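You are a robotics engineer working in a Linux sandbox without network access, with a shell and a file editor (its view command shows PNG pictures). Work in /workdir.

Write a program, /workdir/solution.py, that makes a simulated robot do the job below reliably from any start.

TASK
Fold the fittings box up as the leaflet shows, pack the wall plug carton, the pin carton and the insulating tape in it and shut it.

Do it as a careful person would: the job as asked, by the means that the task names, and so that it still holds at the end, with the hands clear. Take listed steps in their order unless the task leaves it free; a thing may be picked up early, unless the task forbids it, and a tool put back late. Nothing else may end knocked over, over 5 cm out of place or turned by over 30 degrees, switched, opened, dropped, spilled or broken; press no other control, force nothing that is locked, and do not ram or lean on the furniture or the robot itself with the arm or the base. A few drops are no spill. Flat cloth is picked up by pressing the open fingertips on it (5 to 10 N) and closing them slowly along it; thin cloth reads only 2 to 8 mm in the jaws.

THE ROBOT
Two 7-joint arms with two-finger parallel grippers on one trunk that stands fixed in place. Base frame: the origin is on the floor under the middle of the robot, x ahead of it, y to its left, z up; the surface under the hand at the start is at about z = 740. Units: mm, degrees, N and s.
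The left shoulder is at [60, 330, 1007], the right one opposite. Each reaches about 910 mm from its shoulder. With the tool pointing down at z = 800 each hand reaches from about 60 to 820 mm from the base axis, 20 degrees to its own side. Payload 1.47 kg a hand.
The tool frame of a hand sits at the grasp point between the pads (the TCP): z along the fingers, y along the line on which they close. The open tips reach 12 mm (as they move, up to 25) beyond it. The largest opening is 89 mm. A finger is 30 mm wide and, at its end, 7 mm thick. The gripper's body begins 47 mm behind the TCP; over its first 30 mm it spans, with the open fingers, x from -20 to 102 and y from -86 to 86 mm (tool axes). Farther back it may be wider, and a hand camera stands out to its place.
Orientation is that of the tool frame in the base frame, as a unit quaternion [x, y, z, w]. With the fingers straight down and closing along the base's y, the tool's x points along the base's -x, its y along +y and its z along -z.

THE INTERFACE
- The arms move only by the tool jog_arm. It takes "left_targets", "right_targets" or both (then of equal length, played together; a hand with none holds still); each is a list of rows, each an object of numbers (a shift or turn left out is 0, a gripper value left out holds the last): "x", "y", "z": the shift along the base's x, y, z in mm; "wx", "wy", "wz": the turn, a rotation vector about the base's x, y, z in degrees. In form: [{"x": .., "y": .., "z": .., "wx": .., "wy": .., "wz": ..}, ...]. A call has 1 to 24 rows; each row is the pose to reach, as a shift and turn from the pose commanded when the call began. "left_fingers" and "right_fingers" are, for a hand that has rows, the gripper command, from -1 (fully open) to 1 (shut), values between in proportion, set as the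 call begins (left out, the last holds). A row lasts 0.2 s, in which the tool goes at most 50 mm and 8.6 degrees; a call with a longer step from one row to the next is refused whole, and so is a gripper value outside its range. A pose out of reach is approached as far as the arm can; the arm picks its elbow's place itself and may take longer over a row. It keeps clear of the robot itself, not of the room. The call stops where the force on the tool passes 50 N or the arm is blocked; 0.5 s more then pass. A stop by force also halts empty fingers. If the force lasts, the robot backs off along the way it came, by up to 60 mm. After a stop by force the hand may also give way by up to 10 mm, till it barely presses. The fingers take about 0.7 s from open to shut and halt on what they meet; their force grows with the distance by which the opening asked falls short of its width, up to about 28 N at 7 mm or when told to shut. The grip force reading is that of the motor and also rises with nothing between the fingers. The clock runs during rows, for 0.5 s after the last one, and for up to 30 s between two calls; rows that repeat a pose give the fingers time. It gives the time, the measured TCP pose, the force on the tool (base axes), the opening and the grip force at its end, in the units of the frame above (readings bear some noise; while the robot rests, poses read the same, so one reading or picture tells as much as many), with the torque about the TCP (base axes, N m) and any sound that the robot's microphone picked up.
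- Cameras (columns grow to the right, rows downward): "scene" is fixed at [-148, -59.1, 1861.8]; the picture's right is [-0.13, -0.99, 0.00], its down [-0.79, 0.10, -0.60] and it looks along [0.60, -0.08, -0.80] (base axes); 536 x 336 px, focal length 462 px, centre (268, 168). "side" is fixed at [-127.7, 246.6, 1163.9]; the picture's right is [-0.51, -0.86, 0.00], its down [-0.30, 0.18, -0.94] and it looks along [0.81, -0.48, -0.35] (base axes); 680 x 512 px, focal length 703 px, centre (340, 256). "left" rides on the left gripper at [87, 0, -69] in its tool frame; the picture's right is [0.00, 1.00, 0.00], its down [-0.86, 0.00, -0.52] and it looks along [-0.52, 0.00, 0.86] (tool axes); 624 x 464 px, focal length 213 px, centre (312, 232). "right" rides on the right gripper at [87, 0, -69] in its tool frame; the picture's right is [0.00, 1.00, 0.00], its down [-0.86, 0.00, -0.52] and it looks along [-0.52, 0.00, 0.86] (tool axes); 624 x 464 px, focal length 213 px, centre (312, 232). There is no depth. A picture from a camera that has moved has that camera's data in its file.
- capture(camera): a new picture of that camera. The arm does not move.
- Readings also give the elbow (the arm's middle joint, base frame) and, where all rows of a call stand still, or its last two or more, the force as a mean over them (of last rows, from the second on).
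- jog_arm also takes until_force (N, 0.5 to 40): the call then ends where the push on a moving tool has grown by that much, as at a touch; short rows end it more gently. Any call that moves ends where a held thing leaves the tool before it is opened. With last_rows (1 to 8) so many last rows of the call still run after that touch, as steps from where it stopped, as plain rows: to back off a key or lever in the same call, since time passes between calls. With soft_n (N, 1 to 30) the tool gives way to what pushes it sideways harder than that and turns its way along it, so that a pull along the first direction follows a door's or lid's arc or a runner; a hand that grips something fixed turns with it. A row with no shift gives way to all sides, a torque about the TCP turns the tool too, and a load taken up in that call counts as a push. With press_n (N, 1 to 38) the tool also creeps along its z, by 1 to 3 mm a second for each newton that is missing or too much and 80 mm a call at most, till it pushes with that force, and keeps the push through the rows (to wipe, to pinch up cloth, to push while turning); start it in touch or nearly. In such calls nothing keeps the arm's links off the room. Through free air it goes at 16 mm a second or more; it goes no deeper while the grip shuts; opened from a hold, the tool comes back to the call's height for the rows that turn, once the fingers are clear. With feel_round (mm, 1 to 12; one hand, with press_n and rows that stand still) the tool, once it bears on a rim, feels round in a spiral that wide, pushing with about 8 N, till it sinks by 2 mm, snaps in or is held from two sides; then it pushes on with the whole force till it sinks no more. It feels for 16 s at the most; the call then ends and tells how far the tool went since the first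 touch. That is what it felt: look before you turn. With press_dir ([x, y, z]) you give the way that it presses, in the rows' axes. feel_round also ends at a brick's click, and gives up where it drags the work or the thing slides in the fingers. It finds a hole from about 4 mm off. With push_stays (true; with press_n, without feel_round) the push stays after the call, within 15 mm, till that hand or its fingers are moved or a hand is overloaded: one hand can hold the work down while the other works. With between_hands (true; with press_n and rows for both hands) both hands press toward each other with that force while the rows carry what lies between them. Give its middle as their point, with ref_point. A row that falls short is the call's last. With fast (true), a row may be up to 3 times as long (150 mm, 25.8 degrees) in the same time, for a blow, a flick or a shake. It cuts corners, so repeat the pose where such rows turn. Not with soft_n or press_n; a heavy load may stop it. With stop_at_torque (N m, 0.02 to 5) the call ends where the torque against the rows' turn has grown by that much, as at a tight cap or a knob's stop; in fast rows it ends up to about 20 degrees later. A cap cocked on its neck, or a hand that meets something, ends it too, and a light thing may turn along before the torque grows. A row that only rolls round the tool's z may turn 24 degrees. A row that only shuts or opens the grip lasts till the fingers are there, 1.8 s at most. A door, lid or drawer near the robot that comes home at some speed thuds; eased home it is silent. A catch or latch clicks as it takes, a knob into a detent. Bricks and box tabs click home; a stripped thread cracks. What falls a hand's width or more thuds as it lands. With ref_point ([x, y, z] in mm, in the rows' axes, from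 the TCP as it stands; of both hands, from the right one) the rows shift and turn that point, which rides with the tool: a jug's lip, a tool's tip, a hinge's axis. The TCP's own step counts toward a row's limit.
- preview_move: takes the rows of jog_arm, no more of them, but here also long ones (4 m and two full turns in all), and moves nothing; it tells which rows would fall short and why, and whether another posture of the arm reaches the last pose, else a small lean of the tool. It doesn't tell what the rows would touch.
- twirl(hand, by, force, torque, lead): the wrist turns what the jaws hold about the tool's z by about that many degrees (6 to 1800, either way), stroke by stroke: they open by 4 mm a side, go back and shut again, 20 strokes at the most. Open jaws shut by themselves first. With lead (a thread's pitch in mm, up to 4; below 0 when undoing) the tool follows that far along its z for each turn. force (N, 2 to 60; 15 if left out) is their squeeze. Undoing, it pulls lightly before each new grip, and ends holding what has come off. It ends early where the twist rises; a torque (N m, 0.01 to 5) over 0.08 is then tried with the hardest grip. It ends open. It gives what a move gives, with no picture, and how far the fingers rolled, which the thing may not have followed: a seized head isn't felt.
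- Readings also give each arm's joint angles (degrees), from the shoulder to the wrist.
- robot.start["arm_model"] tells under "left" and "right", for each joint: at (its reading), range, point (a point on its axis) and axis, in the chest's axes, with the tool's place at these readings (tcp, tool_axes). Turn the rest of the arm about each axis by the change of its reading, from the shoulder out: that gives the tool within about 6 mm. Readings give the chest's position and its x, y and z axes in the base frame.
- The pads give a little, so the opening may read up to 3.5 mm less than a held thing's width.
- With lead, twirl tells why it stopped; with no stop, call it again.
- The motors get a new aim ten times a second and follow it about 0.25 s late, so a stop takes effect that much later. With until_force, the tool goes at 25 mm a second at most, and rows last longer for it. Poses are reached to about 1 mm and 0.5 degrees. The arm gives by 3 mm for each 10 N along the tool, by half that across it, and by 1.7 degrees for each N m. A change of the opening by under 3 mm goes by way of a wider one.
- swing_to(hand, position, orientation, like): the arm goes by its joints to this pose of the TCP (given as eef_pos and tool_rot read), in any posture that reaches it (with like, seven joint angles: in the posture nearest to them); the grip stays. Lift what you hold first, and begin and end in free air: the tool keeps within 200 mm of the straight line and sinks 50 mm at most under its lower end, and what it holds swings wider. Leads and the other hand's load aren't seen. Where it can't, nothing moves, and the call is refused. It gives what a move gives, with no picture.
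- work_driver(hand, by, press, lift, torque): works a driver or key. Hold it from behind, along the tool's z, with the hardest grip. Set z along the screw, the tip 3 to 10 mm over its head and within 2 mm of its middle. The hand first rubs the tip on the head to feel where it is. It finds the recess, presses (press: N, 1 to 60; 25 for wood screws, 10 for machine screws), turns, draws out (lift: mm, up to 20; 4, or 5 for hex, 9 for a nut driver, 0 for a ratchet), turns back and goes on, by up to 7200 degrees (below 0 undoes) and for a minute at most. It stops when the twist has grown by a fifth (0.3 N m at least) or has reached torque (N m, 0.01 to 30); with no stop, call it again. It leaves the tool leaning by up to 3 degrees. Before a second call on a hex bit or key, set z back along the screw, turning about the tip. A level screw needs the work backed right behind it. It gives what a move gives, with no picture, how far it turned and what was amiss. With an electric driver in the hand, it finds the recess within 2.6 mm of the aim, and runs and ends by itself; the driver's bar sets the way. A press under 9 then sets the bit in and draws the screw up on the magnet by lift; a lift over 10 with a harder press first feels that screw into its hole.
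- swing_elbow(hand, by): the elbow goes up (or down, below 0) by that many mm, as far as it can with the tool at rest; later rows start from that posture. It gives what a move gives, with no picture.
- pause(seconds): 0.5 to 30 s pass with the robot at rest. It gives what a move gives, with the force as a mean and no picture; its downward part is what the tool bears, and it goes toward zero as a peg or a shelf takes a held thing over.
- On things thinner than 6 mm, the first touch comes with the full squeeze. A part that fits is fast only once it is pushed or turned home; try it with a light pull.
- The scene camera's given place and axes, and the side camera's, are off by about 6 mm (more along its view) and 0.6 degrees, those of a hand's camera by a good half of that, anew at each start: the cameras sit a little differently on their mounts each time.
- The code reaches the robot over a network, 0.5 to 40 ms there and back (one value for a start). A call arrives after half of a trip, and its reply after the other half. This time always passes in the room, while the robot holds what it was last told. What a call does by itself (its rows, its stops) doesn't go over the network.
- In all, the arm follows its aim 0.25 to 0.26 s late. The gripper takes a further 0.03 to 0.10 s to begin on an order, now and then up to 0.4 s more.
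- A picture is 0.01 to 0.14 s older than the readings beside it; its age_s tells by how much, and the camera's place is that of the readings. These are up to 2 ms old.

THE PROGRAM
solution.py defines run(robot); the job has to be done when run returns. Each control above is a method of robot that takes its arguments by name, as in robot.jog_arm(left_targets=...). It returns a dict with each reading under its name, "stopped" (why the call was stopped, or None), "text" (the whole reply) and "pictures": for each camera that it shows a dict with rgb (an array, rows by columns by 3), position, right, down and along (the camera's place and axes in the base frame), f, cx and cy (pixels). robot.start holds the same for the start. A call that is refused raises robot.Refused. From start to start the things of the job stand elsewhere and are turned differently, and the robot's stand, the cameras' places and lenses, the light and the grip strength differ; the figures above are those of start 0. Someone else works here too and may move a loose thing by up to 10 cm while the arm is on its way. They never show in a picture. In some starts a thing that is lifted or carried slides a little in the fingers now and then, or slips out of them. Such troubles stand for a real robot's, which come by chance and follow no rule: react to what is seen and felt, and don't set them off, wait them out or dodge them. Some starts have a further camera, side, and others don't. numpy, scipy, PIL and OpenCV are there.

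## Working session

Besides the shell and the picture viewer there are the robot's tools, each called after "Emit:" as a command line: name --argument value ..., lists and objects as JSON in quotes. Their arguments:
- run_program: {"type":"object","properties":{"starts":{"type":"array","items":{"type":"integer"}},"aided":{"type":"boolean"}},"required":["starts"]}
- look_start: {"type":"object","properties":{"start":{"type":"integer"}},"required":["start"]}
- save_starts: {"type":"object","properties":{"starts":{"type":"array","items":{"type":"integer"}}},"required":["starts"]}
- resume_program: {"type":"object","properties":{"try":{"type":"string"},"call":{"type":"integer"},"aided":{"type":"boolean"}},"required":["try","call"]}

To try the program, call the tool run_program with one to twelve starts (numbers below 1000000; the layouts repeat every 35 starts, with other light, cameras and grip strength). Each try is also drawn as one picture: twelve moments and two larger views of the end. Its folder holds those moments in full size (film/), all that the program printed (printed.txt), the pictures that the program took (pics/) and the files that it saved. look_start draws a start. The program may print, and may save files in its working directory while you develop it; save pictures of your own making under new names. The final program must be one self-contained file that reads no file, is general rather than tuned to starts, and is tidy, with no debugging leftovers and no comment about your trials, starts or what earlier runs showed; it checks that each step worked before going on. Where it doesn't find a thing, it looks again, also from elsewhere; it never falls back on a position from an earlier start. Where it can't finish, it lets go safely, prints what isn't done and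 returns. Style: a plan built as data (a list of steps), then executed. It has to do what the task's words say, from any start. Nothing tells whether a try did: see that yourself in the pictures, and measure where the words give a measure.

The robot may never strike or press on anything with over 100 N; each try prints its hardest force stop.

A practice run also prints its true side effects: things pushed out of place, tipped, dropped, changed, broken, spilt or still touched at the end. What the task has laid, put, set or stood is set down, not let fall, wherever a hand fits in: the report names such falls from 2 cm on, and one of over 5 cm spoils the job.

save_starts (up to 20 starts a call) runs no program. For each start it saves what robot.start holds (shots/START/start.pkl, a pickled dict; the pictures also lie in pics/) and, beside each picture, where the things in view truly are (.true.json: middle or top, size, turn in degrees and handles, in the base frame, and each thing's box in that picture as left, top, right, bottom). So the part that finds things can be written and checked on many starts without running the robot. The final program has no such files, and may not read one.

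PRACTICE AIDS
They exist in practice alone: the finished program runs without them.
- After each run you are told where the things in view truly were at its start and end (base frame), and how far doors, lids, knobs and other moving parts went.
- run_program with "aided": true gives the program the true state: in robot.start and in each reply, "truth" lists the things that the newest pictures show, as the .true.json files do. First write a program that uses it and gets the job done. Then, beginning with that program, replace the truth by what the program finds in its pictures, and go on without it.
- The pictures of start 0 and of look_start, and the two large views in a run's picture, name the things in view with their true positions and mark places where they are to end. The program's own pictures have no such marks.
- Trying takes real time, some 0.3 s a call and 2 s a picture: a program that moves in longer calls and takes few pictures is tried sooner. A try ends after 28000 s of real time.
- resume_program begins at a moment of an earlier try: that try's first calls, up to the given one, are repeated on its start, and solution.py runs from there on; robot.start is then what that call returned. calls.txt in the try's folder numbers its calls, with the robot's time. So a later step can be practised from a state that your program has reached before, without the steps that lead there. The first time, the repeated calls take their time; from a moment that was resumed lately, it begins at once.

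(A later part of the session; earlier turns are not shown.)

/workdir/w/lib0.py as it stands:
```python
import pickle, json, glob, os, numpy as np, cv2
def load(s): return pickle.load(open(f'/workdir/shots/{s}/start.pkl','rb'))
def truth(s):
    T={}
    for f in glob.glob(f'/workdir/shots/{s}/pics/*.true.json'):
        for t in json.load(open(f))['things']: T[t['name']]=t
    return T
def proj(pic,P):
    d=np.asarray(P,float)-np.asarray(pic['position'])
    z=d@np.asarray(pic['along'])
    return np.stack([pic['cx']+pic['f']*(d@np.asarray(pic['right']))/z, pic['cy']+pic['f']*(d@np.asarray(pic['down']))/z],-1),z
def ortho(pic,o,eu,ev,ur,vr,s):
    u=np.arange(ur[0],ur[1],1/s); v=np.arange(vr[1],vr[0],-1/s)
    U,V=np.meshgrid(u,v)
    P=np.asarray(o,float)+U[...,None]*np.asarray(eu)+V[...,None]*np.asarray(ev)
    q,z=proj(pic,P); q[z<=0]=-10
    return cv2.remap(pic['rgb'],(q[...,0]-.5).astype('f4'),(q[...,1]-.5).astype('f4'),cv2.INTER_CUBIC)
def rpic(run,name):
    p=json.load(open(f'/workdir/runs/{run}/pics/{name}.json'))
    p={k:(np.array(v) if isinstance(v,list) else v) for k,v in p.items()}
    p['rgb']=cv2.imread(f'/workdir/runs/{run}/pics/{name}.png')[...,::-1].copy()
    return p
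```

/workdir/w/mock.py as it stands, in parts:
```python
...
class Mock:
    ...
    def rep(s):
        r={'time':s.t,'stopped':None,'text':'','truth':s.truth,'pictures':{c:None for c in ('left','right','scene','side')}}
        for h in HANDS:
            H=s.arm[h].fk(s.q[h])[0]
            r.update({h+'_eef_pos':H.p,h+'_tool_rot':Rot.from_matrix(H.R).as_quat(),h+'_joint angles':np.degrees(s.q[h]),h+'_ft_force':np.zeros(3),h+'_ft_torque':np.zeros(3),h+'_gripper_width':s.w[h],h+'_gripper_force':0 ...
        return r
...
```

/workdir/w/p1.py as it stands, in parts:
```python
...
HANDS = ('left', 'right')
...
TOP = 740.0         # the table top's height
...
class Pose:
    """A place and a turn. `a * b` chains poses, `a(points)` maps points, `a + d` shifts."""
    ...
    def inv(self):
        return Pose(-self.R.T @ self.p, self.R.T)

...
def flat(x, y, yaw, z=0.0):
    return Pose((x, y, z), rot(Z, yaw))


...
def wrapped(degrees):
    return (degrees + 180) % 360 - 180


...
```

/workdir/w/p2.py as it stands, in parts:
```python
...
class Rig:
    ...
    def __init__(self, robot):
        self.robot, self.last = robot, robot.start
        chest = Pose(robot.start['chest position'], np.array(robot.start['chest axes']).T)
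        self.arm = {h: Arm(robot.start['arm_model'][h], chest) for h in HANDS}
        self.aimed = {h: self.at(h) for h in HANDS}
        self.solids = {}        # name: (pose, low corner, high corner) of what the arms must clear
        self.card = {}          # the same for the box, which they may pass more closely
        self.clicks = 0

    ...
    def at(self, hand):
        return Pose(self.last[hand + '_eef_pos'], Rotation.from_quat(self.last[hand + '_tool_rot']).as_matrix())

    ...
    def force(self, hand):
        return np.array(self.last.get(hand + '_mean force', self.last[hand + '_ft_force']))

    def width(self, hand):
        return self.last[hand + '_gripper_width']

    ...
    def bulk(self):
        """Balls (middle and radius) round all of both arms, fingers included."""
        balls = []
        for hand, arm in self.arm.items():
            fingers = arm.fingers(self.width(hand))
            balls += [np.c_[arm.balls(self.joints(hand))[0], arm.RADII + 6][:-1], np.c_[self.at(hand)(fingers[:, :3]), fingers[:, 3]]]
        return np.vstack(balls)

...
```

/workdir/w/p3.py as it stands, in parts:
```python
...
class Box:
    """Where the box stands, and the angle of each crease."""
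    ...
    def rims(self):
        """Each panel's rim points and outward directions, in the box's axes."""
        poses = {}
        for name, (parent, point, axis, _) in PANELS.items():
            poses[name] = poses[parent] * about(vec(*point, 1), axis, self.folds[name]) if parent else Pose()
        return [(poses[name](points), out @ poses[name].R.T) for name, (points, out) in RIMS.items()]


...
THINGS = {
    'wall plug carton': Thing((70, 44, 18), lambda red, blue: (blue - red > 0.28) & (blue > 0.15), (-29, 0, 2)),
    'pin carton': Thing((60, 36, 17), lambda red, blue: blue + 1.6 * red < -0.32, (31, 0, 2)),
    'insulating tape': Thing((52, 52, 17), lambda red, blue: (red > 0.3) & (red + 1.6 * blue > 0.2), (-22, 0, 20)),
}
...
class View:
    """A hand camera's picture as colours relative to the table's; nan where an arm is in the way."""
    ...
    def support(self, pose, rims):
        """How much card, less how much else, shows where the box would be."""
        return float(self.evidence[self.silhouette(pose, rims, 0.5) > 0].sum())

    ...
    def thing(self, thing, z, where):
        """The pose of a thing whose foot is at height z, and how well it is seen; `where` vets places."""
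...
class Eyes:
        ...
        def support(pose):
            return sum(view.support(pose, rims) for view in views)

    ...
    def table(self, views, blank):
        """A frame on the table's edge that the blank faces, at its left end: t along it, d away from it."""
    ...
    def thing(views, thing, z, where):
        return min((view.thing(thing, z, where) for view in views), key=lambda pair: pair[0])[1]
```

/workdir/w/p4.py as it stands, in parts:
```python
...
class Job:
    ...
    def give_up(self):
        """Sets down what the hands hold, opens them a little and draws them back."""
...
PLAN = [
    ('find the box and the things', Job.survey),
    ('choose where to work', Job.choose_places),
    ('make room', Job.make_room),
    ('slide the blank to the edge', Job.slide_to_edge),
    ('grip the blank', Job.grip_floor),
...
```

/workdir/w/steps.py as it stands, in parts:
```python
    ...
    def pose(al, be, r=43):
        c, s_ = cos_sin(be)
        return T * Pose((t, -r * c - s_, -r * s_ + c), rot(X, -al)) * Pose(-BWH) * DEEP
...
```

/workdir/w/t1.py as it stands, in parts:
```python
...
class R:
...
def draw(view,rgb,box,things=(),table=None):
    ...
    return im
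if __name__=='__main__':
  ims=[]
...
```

```bash
cd /workdir/w; cat > dev2.py <<'E'


# ================================================================ dev harness (never in the final program)
import pickle, time, traceback
np.set_printoptions(precision=1, suppress=True, linewidth=200)
LOG = open('log.txt', 'w')
def say(*a): print(*a, file=LOG, flush=True)
class DevRig(Rig):
    n = 0
    def __init__(self, robot):
        super().__init__(robot); self.T = {}; self.note(robot.start)
    def note(self, rep):
        for t in rep.get('truth') or []: self.T[t['name'].replace('fittings box ', '')] = dict(t, t=self.last['time'])
    def call(self, control, **a):
        self.n += 1
        try: rep = super().call(control, **a)
        except self.robot.Refused as e: say('   REFUSED', control, str(e)[:200]); raise
        self.note(rep)
        if rep.get('stopped') and 'as much as was asked' not in rep['stopped']: say(f'   [{self.n}] stopped:', rep['stopped'][:90], self.width('left'), self.width('right'))
        for l in rep.get('text', '').split('\n'):
            if l.startswith('heard'): say(f'   [{self.n}]', l[:80])
        if control != 'capture':
            print(self.n, control, f"{self.last['time']:.0f}", self.state(), *(f"{h[0]}: {self.at(h).p.round()} F{self.force(h).round()} w{self.width(h)} {self.J(h)}" for h in HANDS), file=FULL, flush=True)
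            for h in HANDS:
                if np.linalg.norm(self.force(h)) > 22: say(f'   [{self.n}] force', h, self.force(h))
        if control == 'swing_to' and np.abs(np.array(a['like']) - self.last[a['hand'] + '_joint angles']).max() > 12: say('   swing wanted', np.round(a['like']), 'got', self.J(a['hand']))
        return rep
    def best_posture(self, hand, way):
        q, c = super().best_posture(hand, way)
        if c[0] > 70: say('   posture', hand, np.round(np.degrees(q[0])), 'cost', round(c[0]))
        return q, c
    def J(self, h): return np.round(self.last[h + '_joint angles']).astype(int)
    def true_box(self):
        t = self.T.get('fittings box'); return t and flat(*t['centre'][:2], t['yaw'], TOP)
    def state(self):
        sh = lambda n: ''.join(w[0] for w in n.replace('wing', 'G').split()).upper()
        done = self.clicks > 1
        s = ' '.join(f"{sh(n)}={t['now']:.0f}" + ('' if t['t'] == self.last['time'] else '?') for n, t in sorted(self.T.items()) if abs(t.get('now', 0)) > 2.5 and not (done and ('ear' in n or n.count(' ') > 1 and 'wing' not in n)))
        t = self.T.get('fittings box')
        if t and JOB and JOB[0].box: s += f" | {np.round(JOB[0].box.pose.inv()(t['centre'])).astype(int)} {wrapped(t['yaw'] - JOB[0].box.pose.yaw):.0f} tilt {t['tilt']}"
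        return s
FULL = open('full.txt', 'w'); JOB = []
class DevEyes(Eyes):
    def fit(self, views, box, spread, **k):
        r = super().fit(views, box, spread, **k); self.found = r[1]; return r
    def view(self, hand, picture=None):
        picture = picture or self.rig.picture(hand)
        pickle.dump(dict(hand=hand, pic={k: v for k, v in picture.items() if k != 'rgb'}, bulk=self.rig.bulk(), offsets=self.offsets, tints=self.tints, T=self.rig.T, now=self.rig.last['time'],
                         box=JOB[0].box and (JOB[0].box.pose.p, JOB[0].box.pose.R, JOB[0].box.folds)), open(f'view_{self.rig.n:03d}_{hand}.pkl', 'wb'))
        return super().view(hand, picture)
    def crease(self, views, box, name, angles):
        a = Eyes.crease(views, box, name, angles)
        say('   crease', name, a, [round(sum(v.support(box.pose, Box(box.pose, box.folds | {name: x}).rims()) for v in views)) for x in angles]); return a
Rig, Eyes0, Eyes = DevRig, Eyes, DevEyes
DevEyes.crease = lambda self, views, box, name, angles: (lambda a: (say('   crease', name, a, [round(sum(v.support(box.pose, Box(box.pose, box.folds | {name: x}).rims()) for v in views)) for x in angles]), a)[1])(Eyes0.crease(views, box, name, angles))
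class DevJob(Job):
    def see(self, *a, **k):
        before = self.box.pose; folds = super().see(*a, **k)
        say(f'   see [{self.rig.n}] found {self.eyes.found:.2f} moved {(before.inv() * self.box.pose).p[:2]} {wrapped(self.box.pose.yaw - before.yaw):.1f} fw {folds["front"]:.0f} bw {folds["back"]:.0f} lid {folds["lid"]:.0f} :', self.rig.state())
        return folds
    def err(self, name):
        t = self.rig.T.get(name); p = self.things.get(name)
        return f"{name[:4]} {(p.p - t['centre'])[:2]} {0 if THINGS[name].round else wrapped(2 * (p.yaw - t['yaw'])) / 2:.0f} z{t['centre'][2] - TOP:.0f} t{t['tilt']}" if t and p else ''
    def survey(self):
        super().survey(); say('   offsets', *[o.round(2).tolist() for o in self.eyes.offsets.values()], 'table', self.table.p[:2], round(self.table.yaw, 2), 'leaflet', self.table.inv()(self.rig.solids['leaflet'][0].p)[:2], *map(self.err, THINGS))
    def choose_places(self):
        super().choose_places(); say('   W', self.folding.p[:2], round(self.folding.yaw), 'C', self.closing.p[:2], round(self.closing.yaw), 'edge', self.table.inv()(self.edge.p)[0].round())
    def find(self, name):
        say('   find', name); super().find(name); say('   found', self.err(name))
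    def carry(self, name, hand, grasp, width, route, play):
        a = self.table.inv()(self.things[name].p)[:2].round(); r = super().carry(name, hand, grasp, width, route, play)
        say(f'   carry [{self.rig.n}]', hand, 'tilt', round(math.degrees(math.acos(-grasp.R[2, 2]))), round(grasp.yaw), a, '->', self.table.inv()(self.things[name].p)[:2].round(), r, self.err(name)); return r
def plain(v):
    if isinstance(v, Pose): return ('#pose', v.p, v.R)
    if isinstance(v, Box): return ('#box', plain(v.pose), v.folds)
    if isinstance(v, dict): return {k: plain(x) for k, x in v.items()}
    if isinstance(v, (tuple, list)): return type(v)(map(plain, v))
    return v
def rich(v):
    if isinstance(v, tuple) and v and isinstance(v[0], str): return Pose(*v[1:]) if v[0] == '#pose' else Box(rich(v[1]), v[2])
    if isinstance(v, dict): return {k: rich(x) for k, x in v.items()}
    if isinstance(v, (tuple, list)): return type(v)(map(rich, v))
    return v
def run(robot):
    if RESUME:
        st = rich(pickle.load(open(f'/workdir/runs/{RESUME}/state_{FIRST}.pkl', 'rb')))
        class Again:
            Refused = robot.Refused
            start = {**st['rig']['last'], 'arm_model': st['model'], **robot.start}
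            def __getattr__(s, k): return getattr(robot, k)
        job = DevJob(Again()); vars(job).update(st['job']); vars(job.rig).update(st['rig']); vars(job.eyes).update(st['eyes'])
    else: job = DevJob(robot)
    JOB.append(job); g = job.rig; t0 = time.time()
    for i, (title, step, *a) in list(enumerate(PLAN))[FIRST:LAST + 1] + [(LAST + 1, (None, None))]:
        pickle.dump(plain(dict(model=g.robot.start['arm_model'], job={k: v for k, v in vars(job).items() if k not in ('rig', 'eyes', 'views')}, eyes=dict(tints=job.eyes.tints, offsets=job.eyes.offsets),
                               rig={**{k: v for k, v in vars(g).items() if k not in ('robot', 'arm')}, 'last': {k: v for k, v in g.last.items() if k != 'pictures'}})), open(f'state_{i}.pkl', 'wb'))
        if not title: break
        say(f'== {i} {title} [{g.n}] t={g.last["time"]:.0f} real={time.time() - t0:.0f}', g.state())
        try: getattr(job, step.__name__)(*a)
        except (Failed, robot.Refused) as e:
            say('FAILED', e, g.J('left'), g.J('right'), g.state()); print(f'FAILED {i} {title} [{g.n}]: {e}')
            if GIVE_UP: job.give_up()
            return
        except Exception: say(traceback.format_exc()); print('CRASH', i, traceback.format_exc()[-300:]); return
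    say('END', g.state(), f'real={time.time() - t0:.0f}'); print('END', g.state())
E
cat > mk.sh <<'E'
#!/bin/bash
# mk.sh final | mk.sh [LAST [RUN FIRST]]
cd /workdir
cat w/p1.py w/p2.py w/p3.py w/p4.py > solution.py
if [ "$1" != final ]; then
L=${1:-$(python3 -c "import solution;print(len(solution.PLAN)-1)")}
if [ -n "$2" ]; then R=$(basename runs/$2_*)
 echo "RESUME, FIRST, LAST, GIVE_UP = '$R', $3, $L, False" >> solution.py; python3 -c "import pickle;print('$R','call',pickle.load(open('runs/$R/state_$3.pkl','rb'))['rig']['n'] if $3 else 0)"
else echo "RESUME, FIRST, LAST, GIVE_UP = None, 0, $L, False" >> solution.py; fi
cat w/dev2.py >> solution.py; fi
python3 -m py_compile solution.py
E
cat > v7.py <<'E'
exec(open('/workdir/w/t1.py').read().split("if __name__")[0])
from lib0 import proj
ims=[]
for n,c in ((5,'scene'),(0,'scene')):
    p=load(n)['pictures'][c]; im=cv2.resize(p['rgb'],None,fx=1.2,fy=1.2); im=np.uint8(255*(im/255.)**.6)
    for x,col in ((160,(255,0,0)),(100,(0,255,0))):
        q,z=proj(p,np.linspace((x,-430,740),(x,430,740),40)); cv2.polylines(im,[np.int32(q[z>50]*1.2)],False,col)
    ims.append(im)
cv2.imwrite('a.png',np.hstack(ims)[...,::-1])
E
python3 v7.py; ./mk.sh; cat ../runs/021*/printed.txt | cut -c1-150 | head -12
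```

```text
[ 120  -79  -51  113  -62  120 -175] [ 120  -79  -51  113  -61  120 -175]
  short left 34.0 8.5 [ 147 -103  -31  108  -84  150 -175]
  short right 32.8 8.3 [ 149 -104  -30  108  -86  151 -175]
  short left 92.3 23.3 [ 153 -106  -26  108  -89  155 -175]
```

View /workdir/w/a.png

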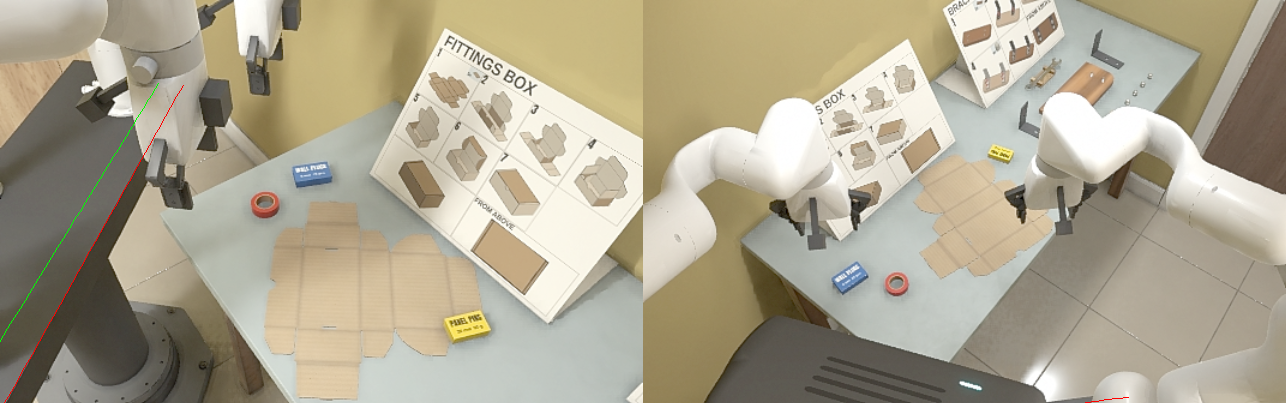

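Emit:
run_program --starts '[27]' --aided true

```text
start 27: the program ran to its end; ended at 403 s after 248 calls; force stops 0; side effects: none; picture: runs/042_start27/film.png
truly, at the start (base frame, mm): fittings box middle [538.0, -137.0, 741.0], turned -51.0 degrees; wall plug carton middle [522.0, 113.0, 749.0], turned -44.0 degrees; fittings box inside top [541.0, -135.0, 742.0], turned -51.0 degrees; pin carton middle [876.0, -188.0, 748.0], turned 31.0 degrees; insulating tape middle [551.0, 251.0, 748.0], turned -9.0 degrees; fittings box front wall middle [480.0, -184.0, 741.0], turned to 0.0 degrees (shut 90.0, open 0.0); fittings box left front ear middle [419.0, -105.0, 741.0], turned to -0.0 degrees (shut 90.0, open 0.0); fittings box left outer wall middle [471.0, -54.0, 741.0], turned to -0.0 degrees (shut 90.0, open 0.0); fittings box left wall top middle [453.0, -32.0, 741.0], turned to -0.0 degrees (shut 90.0, open 0.0); fittings box right front ear middle [543.0, -260.0, 741.0], turned to -0.0 degrees (shut 90.0, open 0.0); fittings box left inner wall middle [436.0, -10.0, 741.0], turned to -0.0 degrees (shut 90.0, open 0.0); fittings box right outer wall middle [604.0, -221.0, 741.0], turned to -0.0 degrees (shut 90.0, open 0.0); fittings box back wall middle [596.0, -91.0, 741.0], turned to -0.0 degrees (shut 90.0, open 0.0); fittings box left back ear middle [532.0, -14.0, 741.0], turned to 0.0 degrees (shut 90.0, open 0.0); fittings box right wall top middle [622.0, -243.0, 741.0], turned to -0.0 degrees (shut 90.0, open 0.0); fittings box right back ear middle [656.0, -169.0, 741.0], turned to 0.0 degrees (shut 90.0, open 0.0)
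truly, at the end (base frame, mm): fittings box middle [453.0, -32.0, 741.0], turned -70.0 degrees; wall plug carton middle [441.0, -6.0, 751.0], turned 20.0 degrees; fittings box inside top [457.0, -31.0, 742.0], turned -70.0 degrees; pin carton middle [659.0, -201.0, 748.0], turned 31.0 degrees; insulating tape middle [590.0, 211.0, 748.0], turned 31.0 degrees; wide washer middle [822.0, -454.0, 759.0], turned 45.0 degrees; wide washer middle [861.0, -493.0, 759.0], turned 45.0 degrees; shelf bracket middle [915.0, -350.0, 780.0], turned -41.0 degrees; washer holder middle [880.0, -513.0, 751.0], turned -45.0 degrees; wide washer middle [900.0, -532.0, 759.0], turned 45.0 degrees; fittings box right lid wing middle [537.0, -99.0, 841.0], turned to -1.0 degrees (shut 90.0, open 0.0); wide washer middle [939.0, -571.0, 759.0], turned 45.0 degrees; fittings box left lid wing middle [474.0, 73.0, 841.0], turned to -0.8 degrees (shut 90.0, open 0.0); fittings box right wall top middle [480.0, -106.0, 793.0], turned to 94.4 degrees (shut 90.0, open 0.0); fittings box right back ear middle [507.0, -96.0, 766.0], turned to 89.4 degrees (shut 90.0, open 0.0); fittings box right outer wall middle [481.0, -108.0, 767.0], turned to 89.5 degrees (shut 90.0, open 0.0)
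truly, parts that move: fittings box front wall turns from 90 (shut) to 0 (open) degrees: 0 at the start, -0.6 to 89.7 on the way, 87.6 at the end; fittings box left front ear turns from 90 (shut) to 0 (open) degrees: -0 at the start, -0 to 162.8 on the way, 89.4 at the end; fittings box left outer wall turns from 90 (shut) to 0 (open) degrees: -0 at the start, -0 to 90.7 on the way, 89.4 at the end; fittings box left wall top turns from 90 (shut) to 0 (open) degrees: -0 at the start, -0.1 to 101.6 on the way, 92.3 at the end; fittings box right front ear turns from 90 (shut) to 0 (open) degrees: -0 at the start, -0 to 160.6 on the way, 89.4 at the end; fittings box left inner wall turns from 90 (shut) to 0 (open) degrees: -0 at the start, -0 to 108.6 on the way, 86.9 at the end; fittings box right outer wall turns from 90 (shut) to 0 (open) degrees: -0 at the start, -1.8 to 90.7 on the way, 89.5 at the end; fittings box back wall turns from 90 (shut) to 0 (open) degrees: -0 at the start, -0.2 to 141.1 on the way, 86.5 at the end
FAILED 15 pack the pin carton [248]: the pin carton is not to be found
```

```bash
cd /workdir; cut -c1-190 runs/042*/log.txt; ls runs/042*/pics | grep png | tail -12 | tr '\n' ' '
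```

```text
== 0 find the box and the things [0] t=0 real=0 
   offsets [5.79, 0.98, 3.43, -0.1, -0.03, 0.14] [3.56, -0.82, 1.41, -0.08, -0.09, 0.31] table [249.9  13.7] -45.03 leaflet [140. 375.] wall [ 1.1 -0.6] 2 z9 t0 pin  [ 0.5 -1.9] -3 z8 t0 ins
== 1 choose where to work [15] t=28 real=26  | [0 1 1] 0 tilt 0
   W [450. -30.] -80 C [450. -30.] -70 edge 340.0
== 2 make room [15] t=28 real=64  | [0 1 1] 0 tilt 0
   carry [27] left tilt 42 180 [123. 263.] -> [ 80. 480.] True wall [0.  0.4] 0 z9 t0
   carry [40] left tilt 0 90 [ 45. 381.] -> [100. 380.] True insu [-0.6  0.6] 0 z8 t0
== 3 slide the blank to the edge [41] t=98 real=116  | [0 1 1] 0 tilt 0
   see [46] found 0.90 moved [ 0.3 -0.8] 0.0 fw -0 bw -0 lid -0 :  | [-1  2  1] 0 tilt 0
   [50] stopped: stopped in row 3 (right hand): the held thing left the tool; the commanded pose is now the 71.4 50.3
   see [54] found 0.88 moved [ 26.4 -61.7] 4.9 fw -0 bw -0 lid -0 :  | [-1  1  1] 0 tilt 0
   [58] stopped: stopped in row 3 (right hand): the held thing left the tool; the commanded pose is now the 71.4 50.3
   see [62] found 0.85 moved [ 6.4 -7.1] 0.9 fw -0 bw -0 lid -0 :  | [0 2 1] -1 tilt 0
   [66] stopped: stopped in row 3 (right hand): the held thing left the tool; the commanded pose is now the 71.4 50.4
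   see [70] found 0.88 moved [ 3.  -2.5] 0.3 fw -0 bw -0 lid -0 :  | [0 1 1] 0 tilt 0
== 4 grip the blank [70] t=136 real=150  | [0 1 1] 0 tilt 0
   see [77] found 0.97 moved [0.3 1.4] 0.1 fw 0 bw 0 lid 0 :  | [0 0 1] 0 tilt 0
== 5 fold the back wall up [80] t=150 real=161  | [0 0 2] 0 tilt 0
   see [88] found 0.97 moved [-1.4 -0.1] 0.2 fw -0 bw 78 lid 1 : BW=78 | [0 0 1] -0 tilt 0
== 6 fold the front wall up [88] t=166 real=184 BW=78 | [0 0 1] -0 tilt 0
== 7 fold the left ears in [93] t=178 real=204 BW=75 FW=89 | [1 0 1] 0 tilt 0
   see [97] found 0.83 moved [-2.6 -1.1] -0.1 fw 88 bw 75 lid -0 : BW=75 FW=90 | [3 1 1] 0 tilt 0
   see [108] found 0.82 moved [-0.3 -0.4] 0.0 fw 86 bw 79 lid -1 : BW=78 FW=90 LBE=94? LFE=94 | [3 1 1] 0 tilt 0
   crease left back ear 94 [29430, 29430, 29360, 29206]
   crease left front ear 94 [29430, 29430, 29430, 29429]
== 8 hold the walls by the left ears [108] t=210 real=263 BW=78 FW=90 LBE=94? LFE=94 | [3 1 1] 0 tilt 0
== 9 fold the right ears in [117] t=227 real=297 BW=90 FW=90 LBE=90 LFE=90 L=-10 | [ 1 -6  2] 0 tilt 1
   see [122] found 0.83 moved [ 0.4 -7. ] 0.0 fw 87 bw 87 lid -6 : BW=90 FW=90 LBE=90 LFE=90 L=-10 | [0 1 2] 0 tilt 1
   see [132] found 0.88 moved [-0.9 -0.3] -0.1 fw 84 bw 87 lid -6 : BW=89 FW=89 LBE=90 LFE=90 L=-11 RBE=100? RFE=93? | [1 1 1] 0 tilt 0
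   crease right back ear 94 [22759, 22759, 22726, 22549]
   crease right front ear 94 [22759, 22759, 22759, 22758]
== 10 roll the right wall [132] t=256 real=344 BW=89 FW=89 LBE=90 LFE=90 L=-11 RBE=100? RFE=93? | [1 1 1] 0 tilt 0
   see [137] found 0.77 moved [-0.4  0.4] 0.3 fw 85 bw 86 lid -5 : BW=89 FW=89 LBE=90 LFE=90 L=-11 RBE=100 RFE=93? | [1 1 1] -0 tilt 0
   [153] heard: click
== 11 hold the right wall [154] t=280 real=388 BW=89? FW=89? LBE=90 LFE=90 L=-11? RBE=89 RFE=89 RIW=83 ROW=90 RWT=97 | [2 0 1] -0 tilt 0
== 12 roll the left wall [159] t=287 real=401 BW=87 FW=88 LBE=90? LFE=90? RBE=89 RFE=89 RIW=85 ROW=90 RWT=96 | [-1 -1  1] -0 tilt 0
   see [164] found 0.74 moved [-2.7 -1.8] -0.1 fw 86 bw 85 lid 1 : BW=87 FW=88 LBE=90? LFE=90? RBE=89 RFE=89 RIW=85 ROW=90 RWT=96 | [2 1 1] -0 tilt 0
   [180] heard: click
== 13 set the tray down [181] t=310 real=440 BW=87? FW=88? | [3 2 1] -0 tilt 0
   see [188] found 0.74 moved [3.  0.9] 0.3 fw 88 bw 85 lid 1 : BW=87? FW=88? | [0 1 1] -0 tilt 0
== 14 pack the wall plug carton [188] t=316 real=449 BW=87? FW=88? | [0 1 1] -0 tilt 0
   posture left [ -47.   56.   88.   80.  -56.   94. -167.] cost 88
   carry [202] left tilt 0 0 [ 80. 480.] -> [149. 122.] True wall [0.8 0.7] 0 z11 t0
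   see [205] found 0.96 moved [-1.9  0.7] -0.2 fw 87 bw 87 lid -1 : BW=86 FW=88 | [2 0 1] -0 tilt 0
== 15 pack the pin carton [206] t=345 real=477 BW=86 FW=88 | [2 0 1] -0 tilt 0
   carry [219] right tilt 55 0 [587. 299.] -> [440. 140.] True pin  [1.  2.4] -0 z8 t0
   find pin carton
FAILED the pin carton is not to be found [-149   35  145  132  -19   78    5] [ -6  17   3 114  -4   7   3] BW=86? FW=88? | [2 0 1] -0 tilt 0
217_right.png 223_left.png 236_left.png 242_right.png 256_right.png 261_right.png 264_right.png 268_left.png 272_right.png 276_right.png 279_right.png 282_right.png 
```

```bash
cd /workdir/w; cat > vw.py <<'E'
# offline access to the views of a dev run
import sys,glob,pickle,os
exec(open('/workdir/w/t1.py').read().split("if __name__")[0])
def views(run):
    d=glob.glob(f'/workdir/runs/{run}_*')[0]; fs=sorted(glob.glob(d+'/view_*.pkl')); out=[]
    import json
    pics=[(f,json.load(open(f))) for f in sorted(glob.glob(d+'/pics/*t.json'))]
    for f in fs:
        s=pickle.load(open(f,'rb')); s['n']=int(f.split('view_')[1][:3])
        m=[p for p,j in pics if p.endswith(s['hand']+'.json') and np.linalg.norm(np.array(j['position'])-s['pic']['position'])<.3]
        k=sum(1 for o in out if o['hand']==s['hand'] and np.linalg.norm(o['pic']['position']-s['pic']['position'])<.3)
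        if m: s['file']=m[min(k,len(m)-1)][:-4]+'png'; out.append(s)
    return out
def mkview(s):
    s['rgb']=cv2.imread(s['file'])[...,::-1].copy(); return View(s['hand'],dict(s['pic'],rgb=s['rgb']),s['bulk'],s['offsets'],s['tints'])
def mkbox(s): return s['box'] and Box(Pose(*s['box'][:2]),s['box'][2])
def sheet(ims,w=520):
    ims=[cv2.resize(i,(w,w*464//624),interpolation=cv2.INTER_AREA) for i in ims]; n=2 if len(ims) in(2,4) else min(3,len(ims))
    while len(ims)%n: ims.append(ims[0]*0)
    cv2.imwrite('/workdir/w/a.png',np.vstack([np.hstack(ims[i:i+n]) for i in range(0,len(ims),n)])[...,::-1])
if __name__=='__main__':
    V=views(sys.argv[1])
    if len(sys.argv)<3: print(*[f"{s['n']}{s['hand'][0]}" for s in V]); sys.exit()
    ims=[]
    for s in V:
        if str(s['n']) in sys.argv[2].split(','):
            v=mkview(s); th=[(t,v.thing(t,TOP,lambda p:True)[1]) for t in THINGS.values()]
            im=draw(v,s['rgb'],mkbox(s),th); cv2.putText(im,f"{s['n']}{s['hand'][0]}",(5,20),0,.7,(255,255,0),2); ims.append(im)
    sheet(ims)
E
python3 vw.py 042; python3 vw.py 042 211,225,229,232
```

```text
0l 0r 4r 7r 11l 14l 19l 32l 46r 54r 62r 70r 77l 88l 96l 97r 107l 108r 121l 122r 131l 132r 136l 137r 163l 164r 187l 188r 193l 205l 211r 224r 228r 231r 235l 239r 242r 245r 248r
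```

```bash
cd /workdir/w && wc -l p1.py p2.py p3.py p4.py dev2.py
```

```text
  130 p1.py
  230 p2.py
  337 p3.py
  731 p4.py
  105 dev2.py
 1533 total
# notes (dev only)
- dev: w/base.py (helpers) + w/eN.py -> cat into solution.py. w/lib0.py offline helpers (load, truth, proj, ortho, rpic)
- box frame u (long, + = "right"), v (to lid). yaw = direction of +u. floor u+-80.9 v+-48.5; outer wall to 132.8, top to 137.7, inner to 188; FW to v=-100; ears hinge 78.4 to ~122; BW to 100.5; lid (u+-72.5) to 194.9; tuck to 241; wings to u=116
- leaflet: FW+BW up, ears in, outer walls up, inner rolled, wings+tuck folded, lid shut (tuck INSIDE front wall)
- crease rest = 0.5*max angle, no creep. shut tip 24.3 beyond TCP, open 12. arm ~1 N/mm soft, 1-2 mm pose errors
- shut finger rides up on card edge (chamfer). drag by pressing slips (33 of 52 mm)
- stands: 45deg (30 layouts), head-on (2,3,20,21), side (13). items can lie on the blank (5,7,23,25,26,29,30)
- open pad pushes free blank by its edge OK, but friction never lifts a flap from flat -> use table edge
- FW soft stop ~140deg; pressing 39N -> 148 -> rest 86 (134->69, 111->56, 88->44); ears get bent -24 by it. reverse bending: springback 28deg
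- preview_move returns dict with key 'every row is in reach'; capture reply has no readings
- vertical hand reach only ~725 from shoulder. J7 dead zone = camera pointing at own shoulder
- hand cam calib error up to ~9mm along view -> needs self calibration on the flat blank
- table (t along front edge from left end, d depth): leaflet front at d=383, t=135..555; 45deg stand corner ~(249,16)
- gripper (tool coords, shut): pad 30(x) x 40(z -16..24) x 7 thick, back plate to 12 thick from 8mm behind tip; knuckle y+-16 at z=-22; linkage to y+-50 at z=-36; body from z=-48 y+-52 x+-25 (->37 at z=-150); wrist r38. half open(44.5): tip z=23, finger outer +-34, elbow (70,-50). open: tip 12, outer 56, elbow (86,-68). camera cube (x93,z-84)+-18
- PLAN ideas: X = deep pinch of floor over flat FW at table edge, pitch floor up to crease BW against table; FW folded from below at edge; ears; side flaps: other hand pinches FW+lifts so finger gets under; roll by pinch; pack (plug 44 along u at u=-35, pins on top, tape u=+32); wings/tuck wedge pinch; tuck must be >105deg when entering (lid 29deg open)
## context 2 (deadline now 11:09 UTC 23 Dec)
PLAN v2: drag; R deep pinch; BW overfold over the TABLE EDGE (floor vertical, hinge 33 below top); R re-pinch FW only, pitch 90 = holder;
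 L: left ears, left flap roll + squeeze (keeps pinch = holder); R: right ears, right roll; pack; wings/tuck/lid
```

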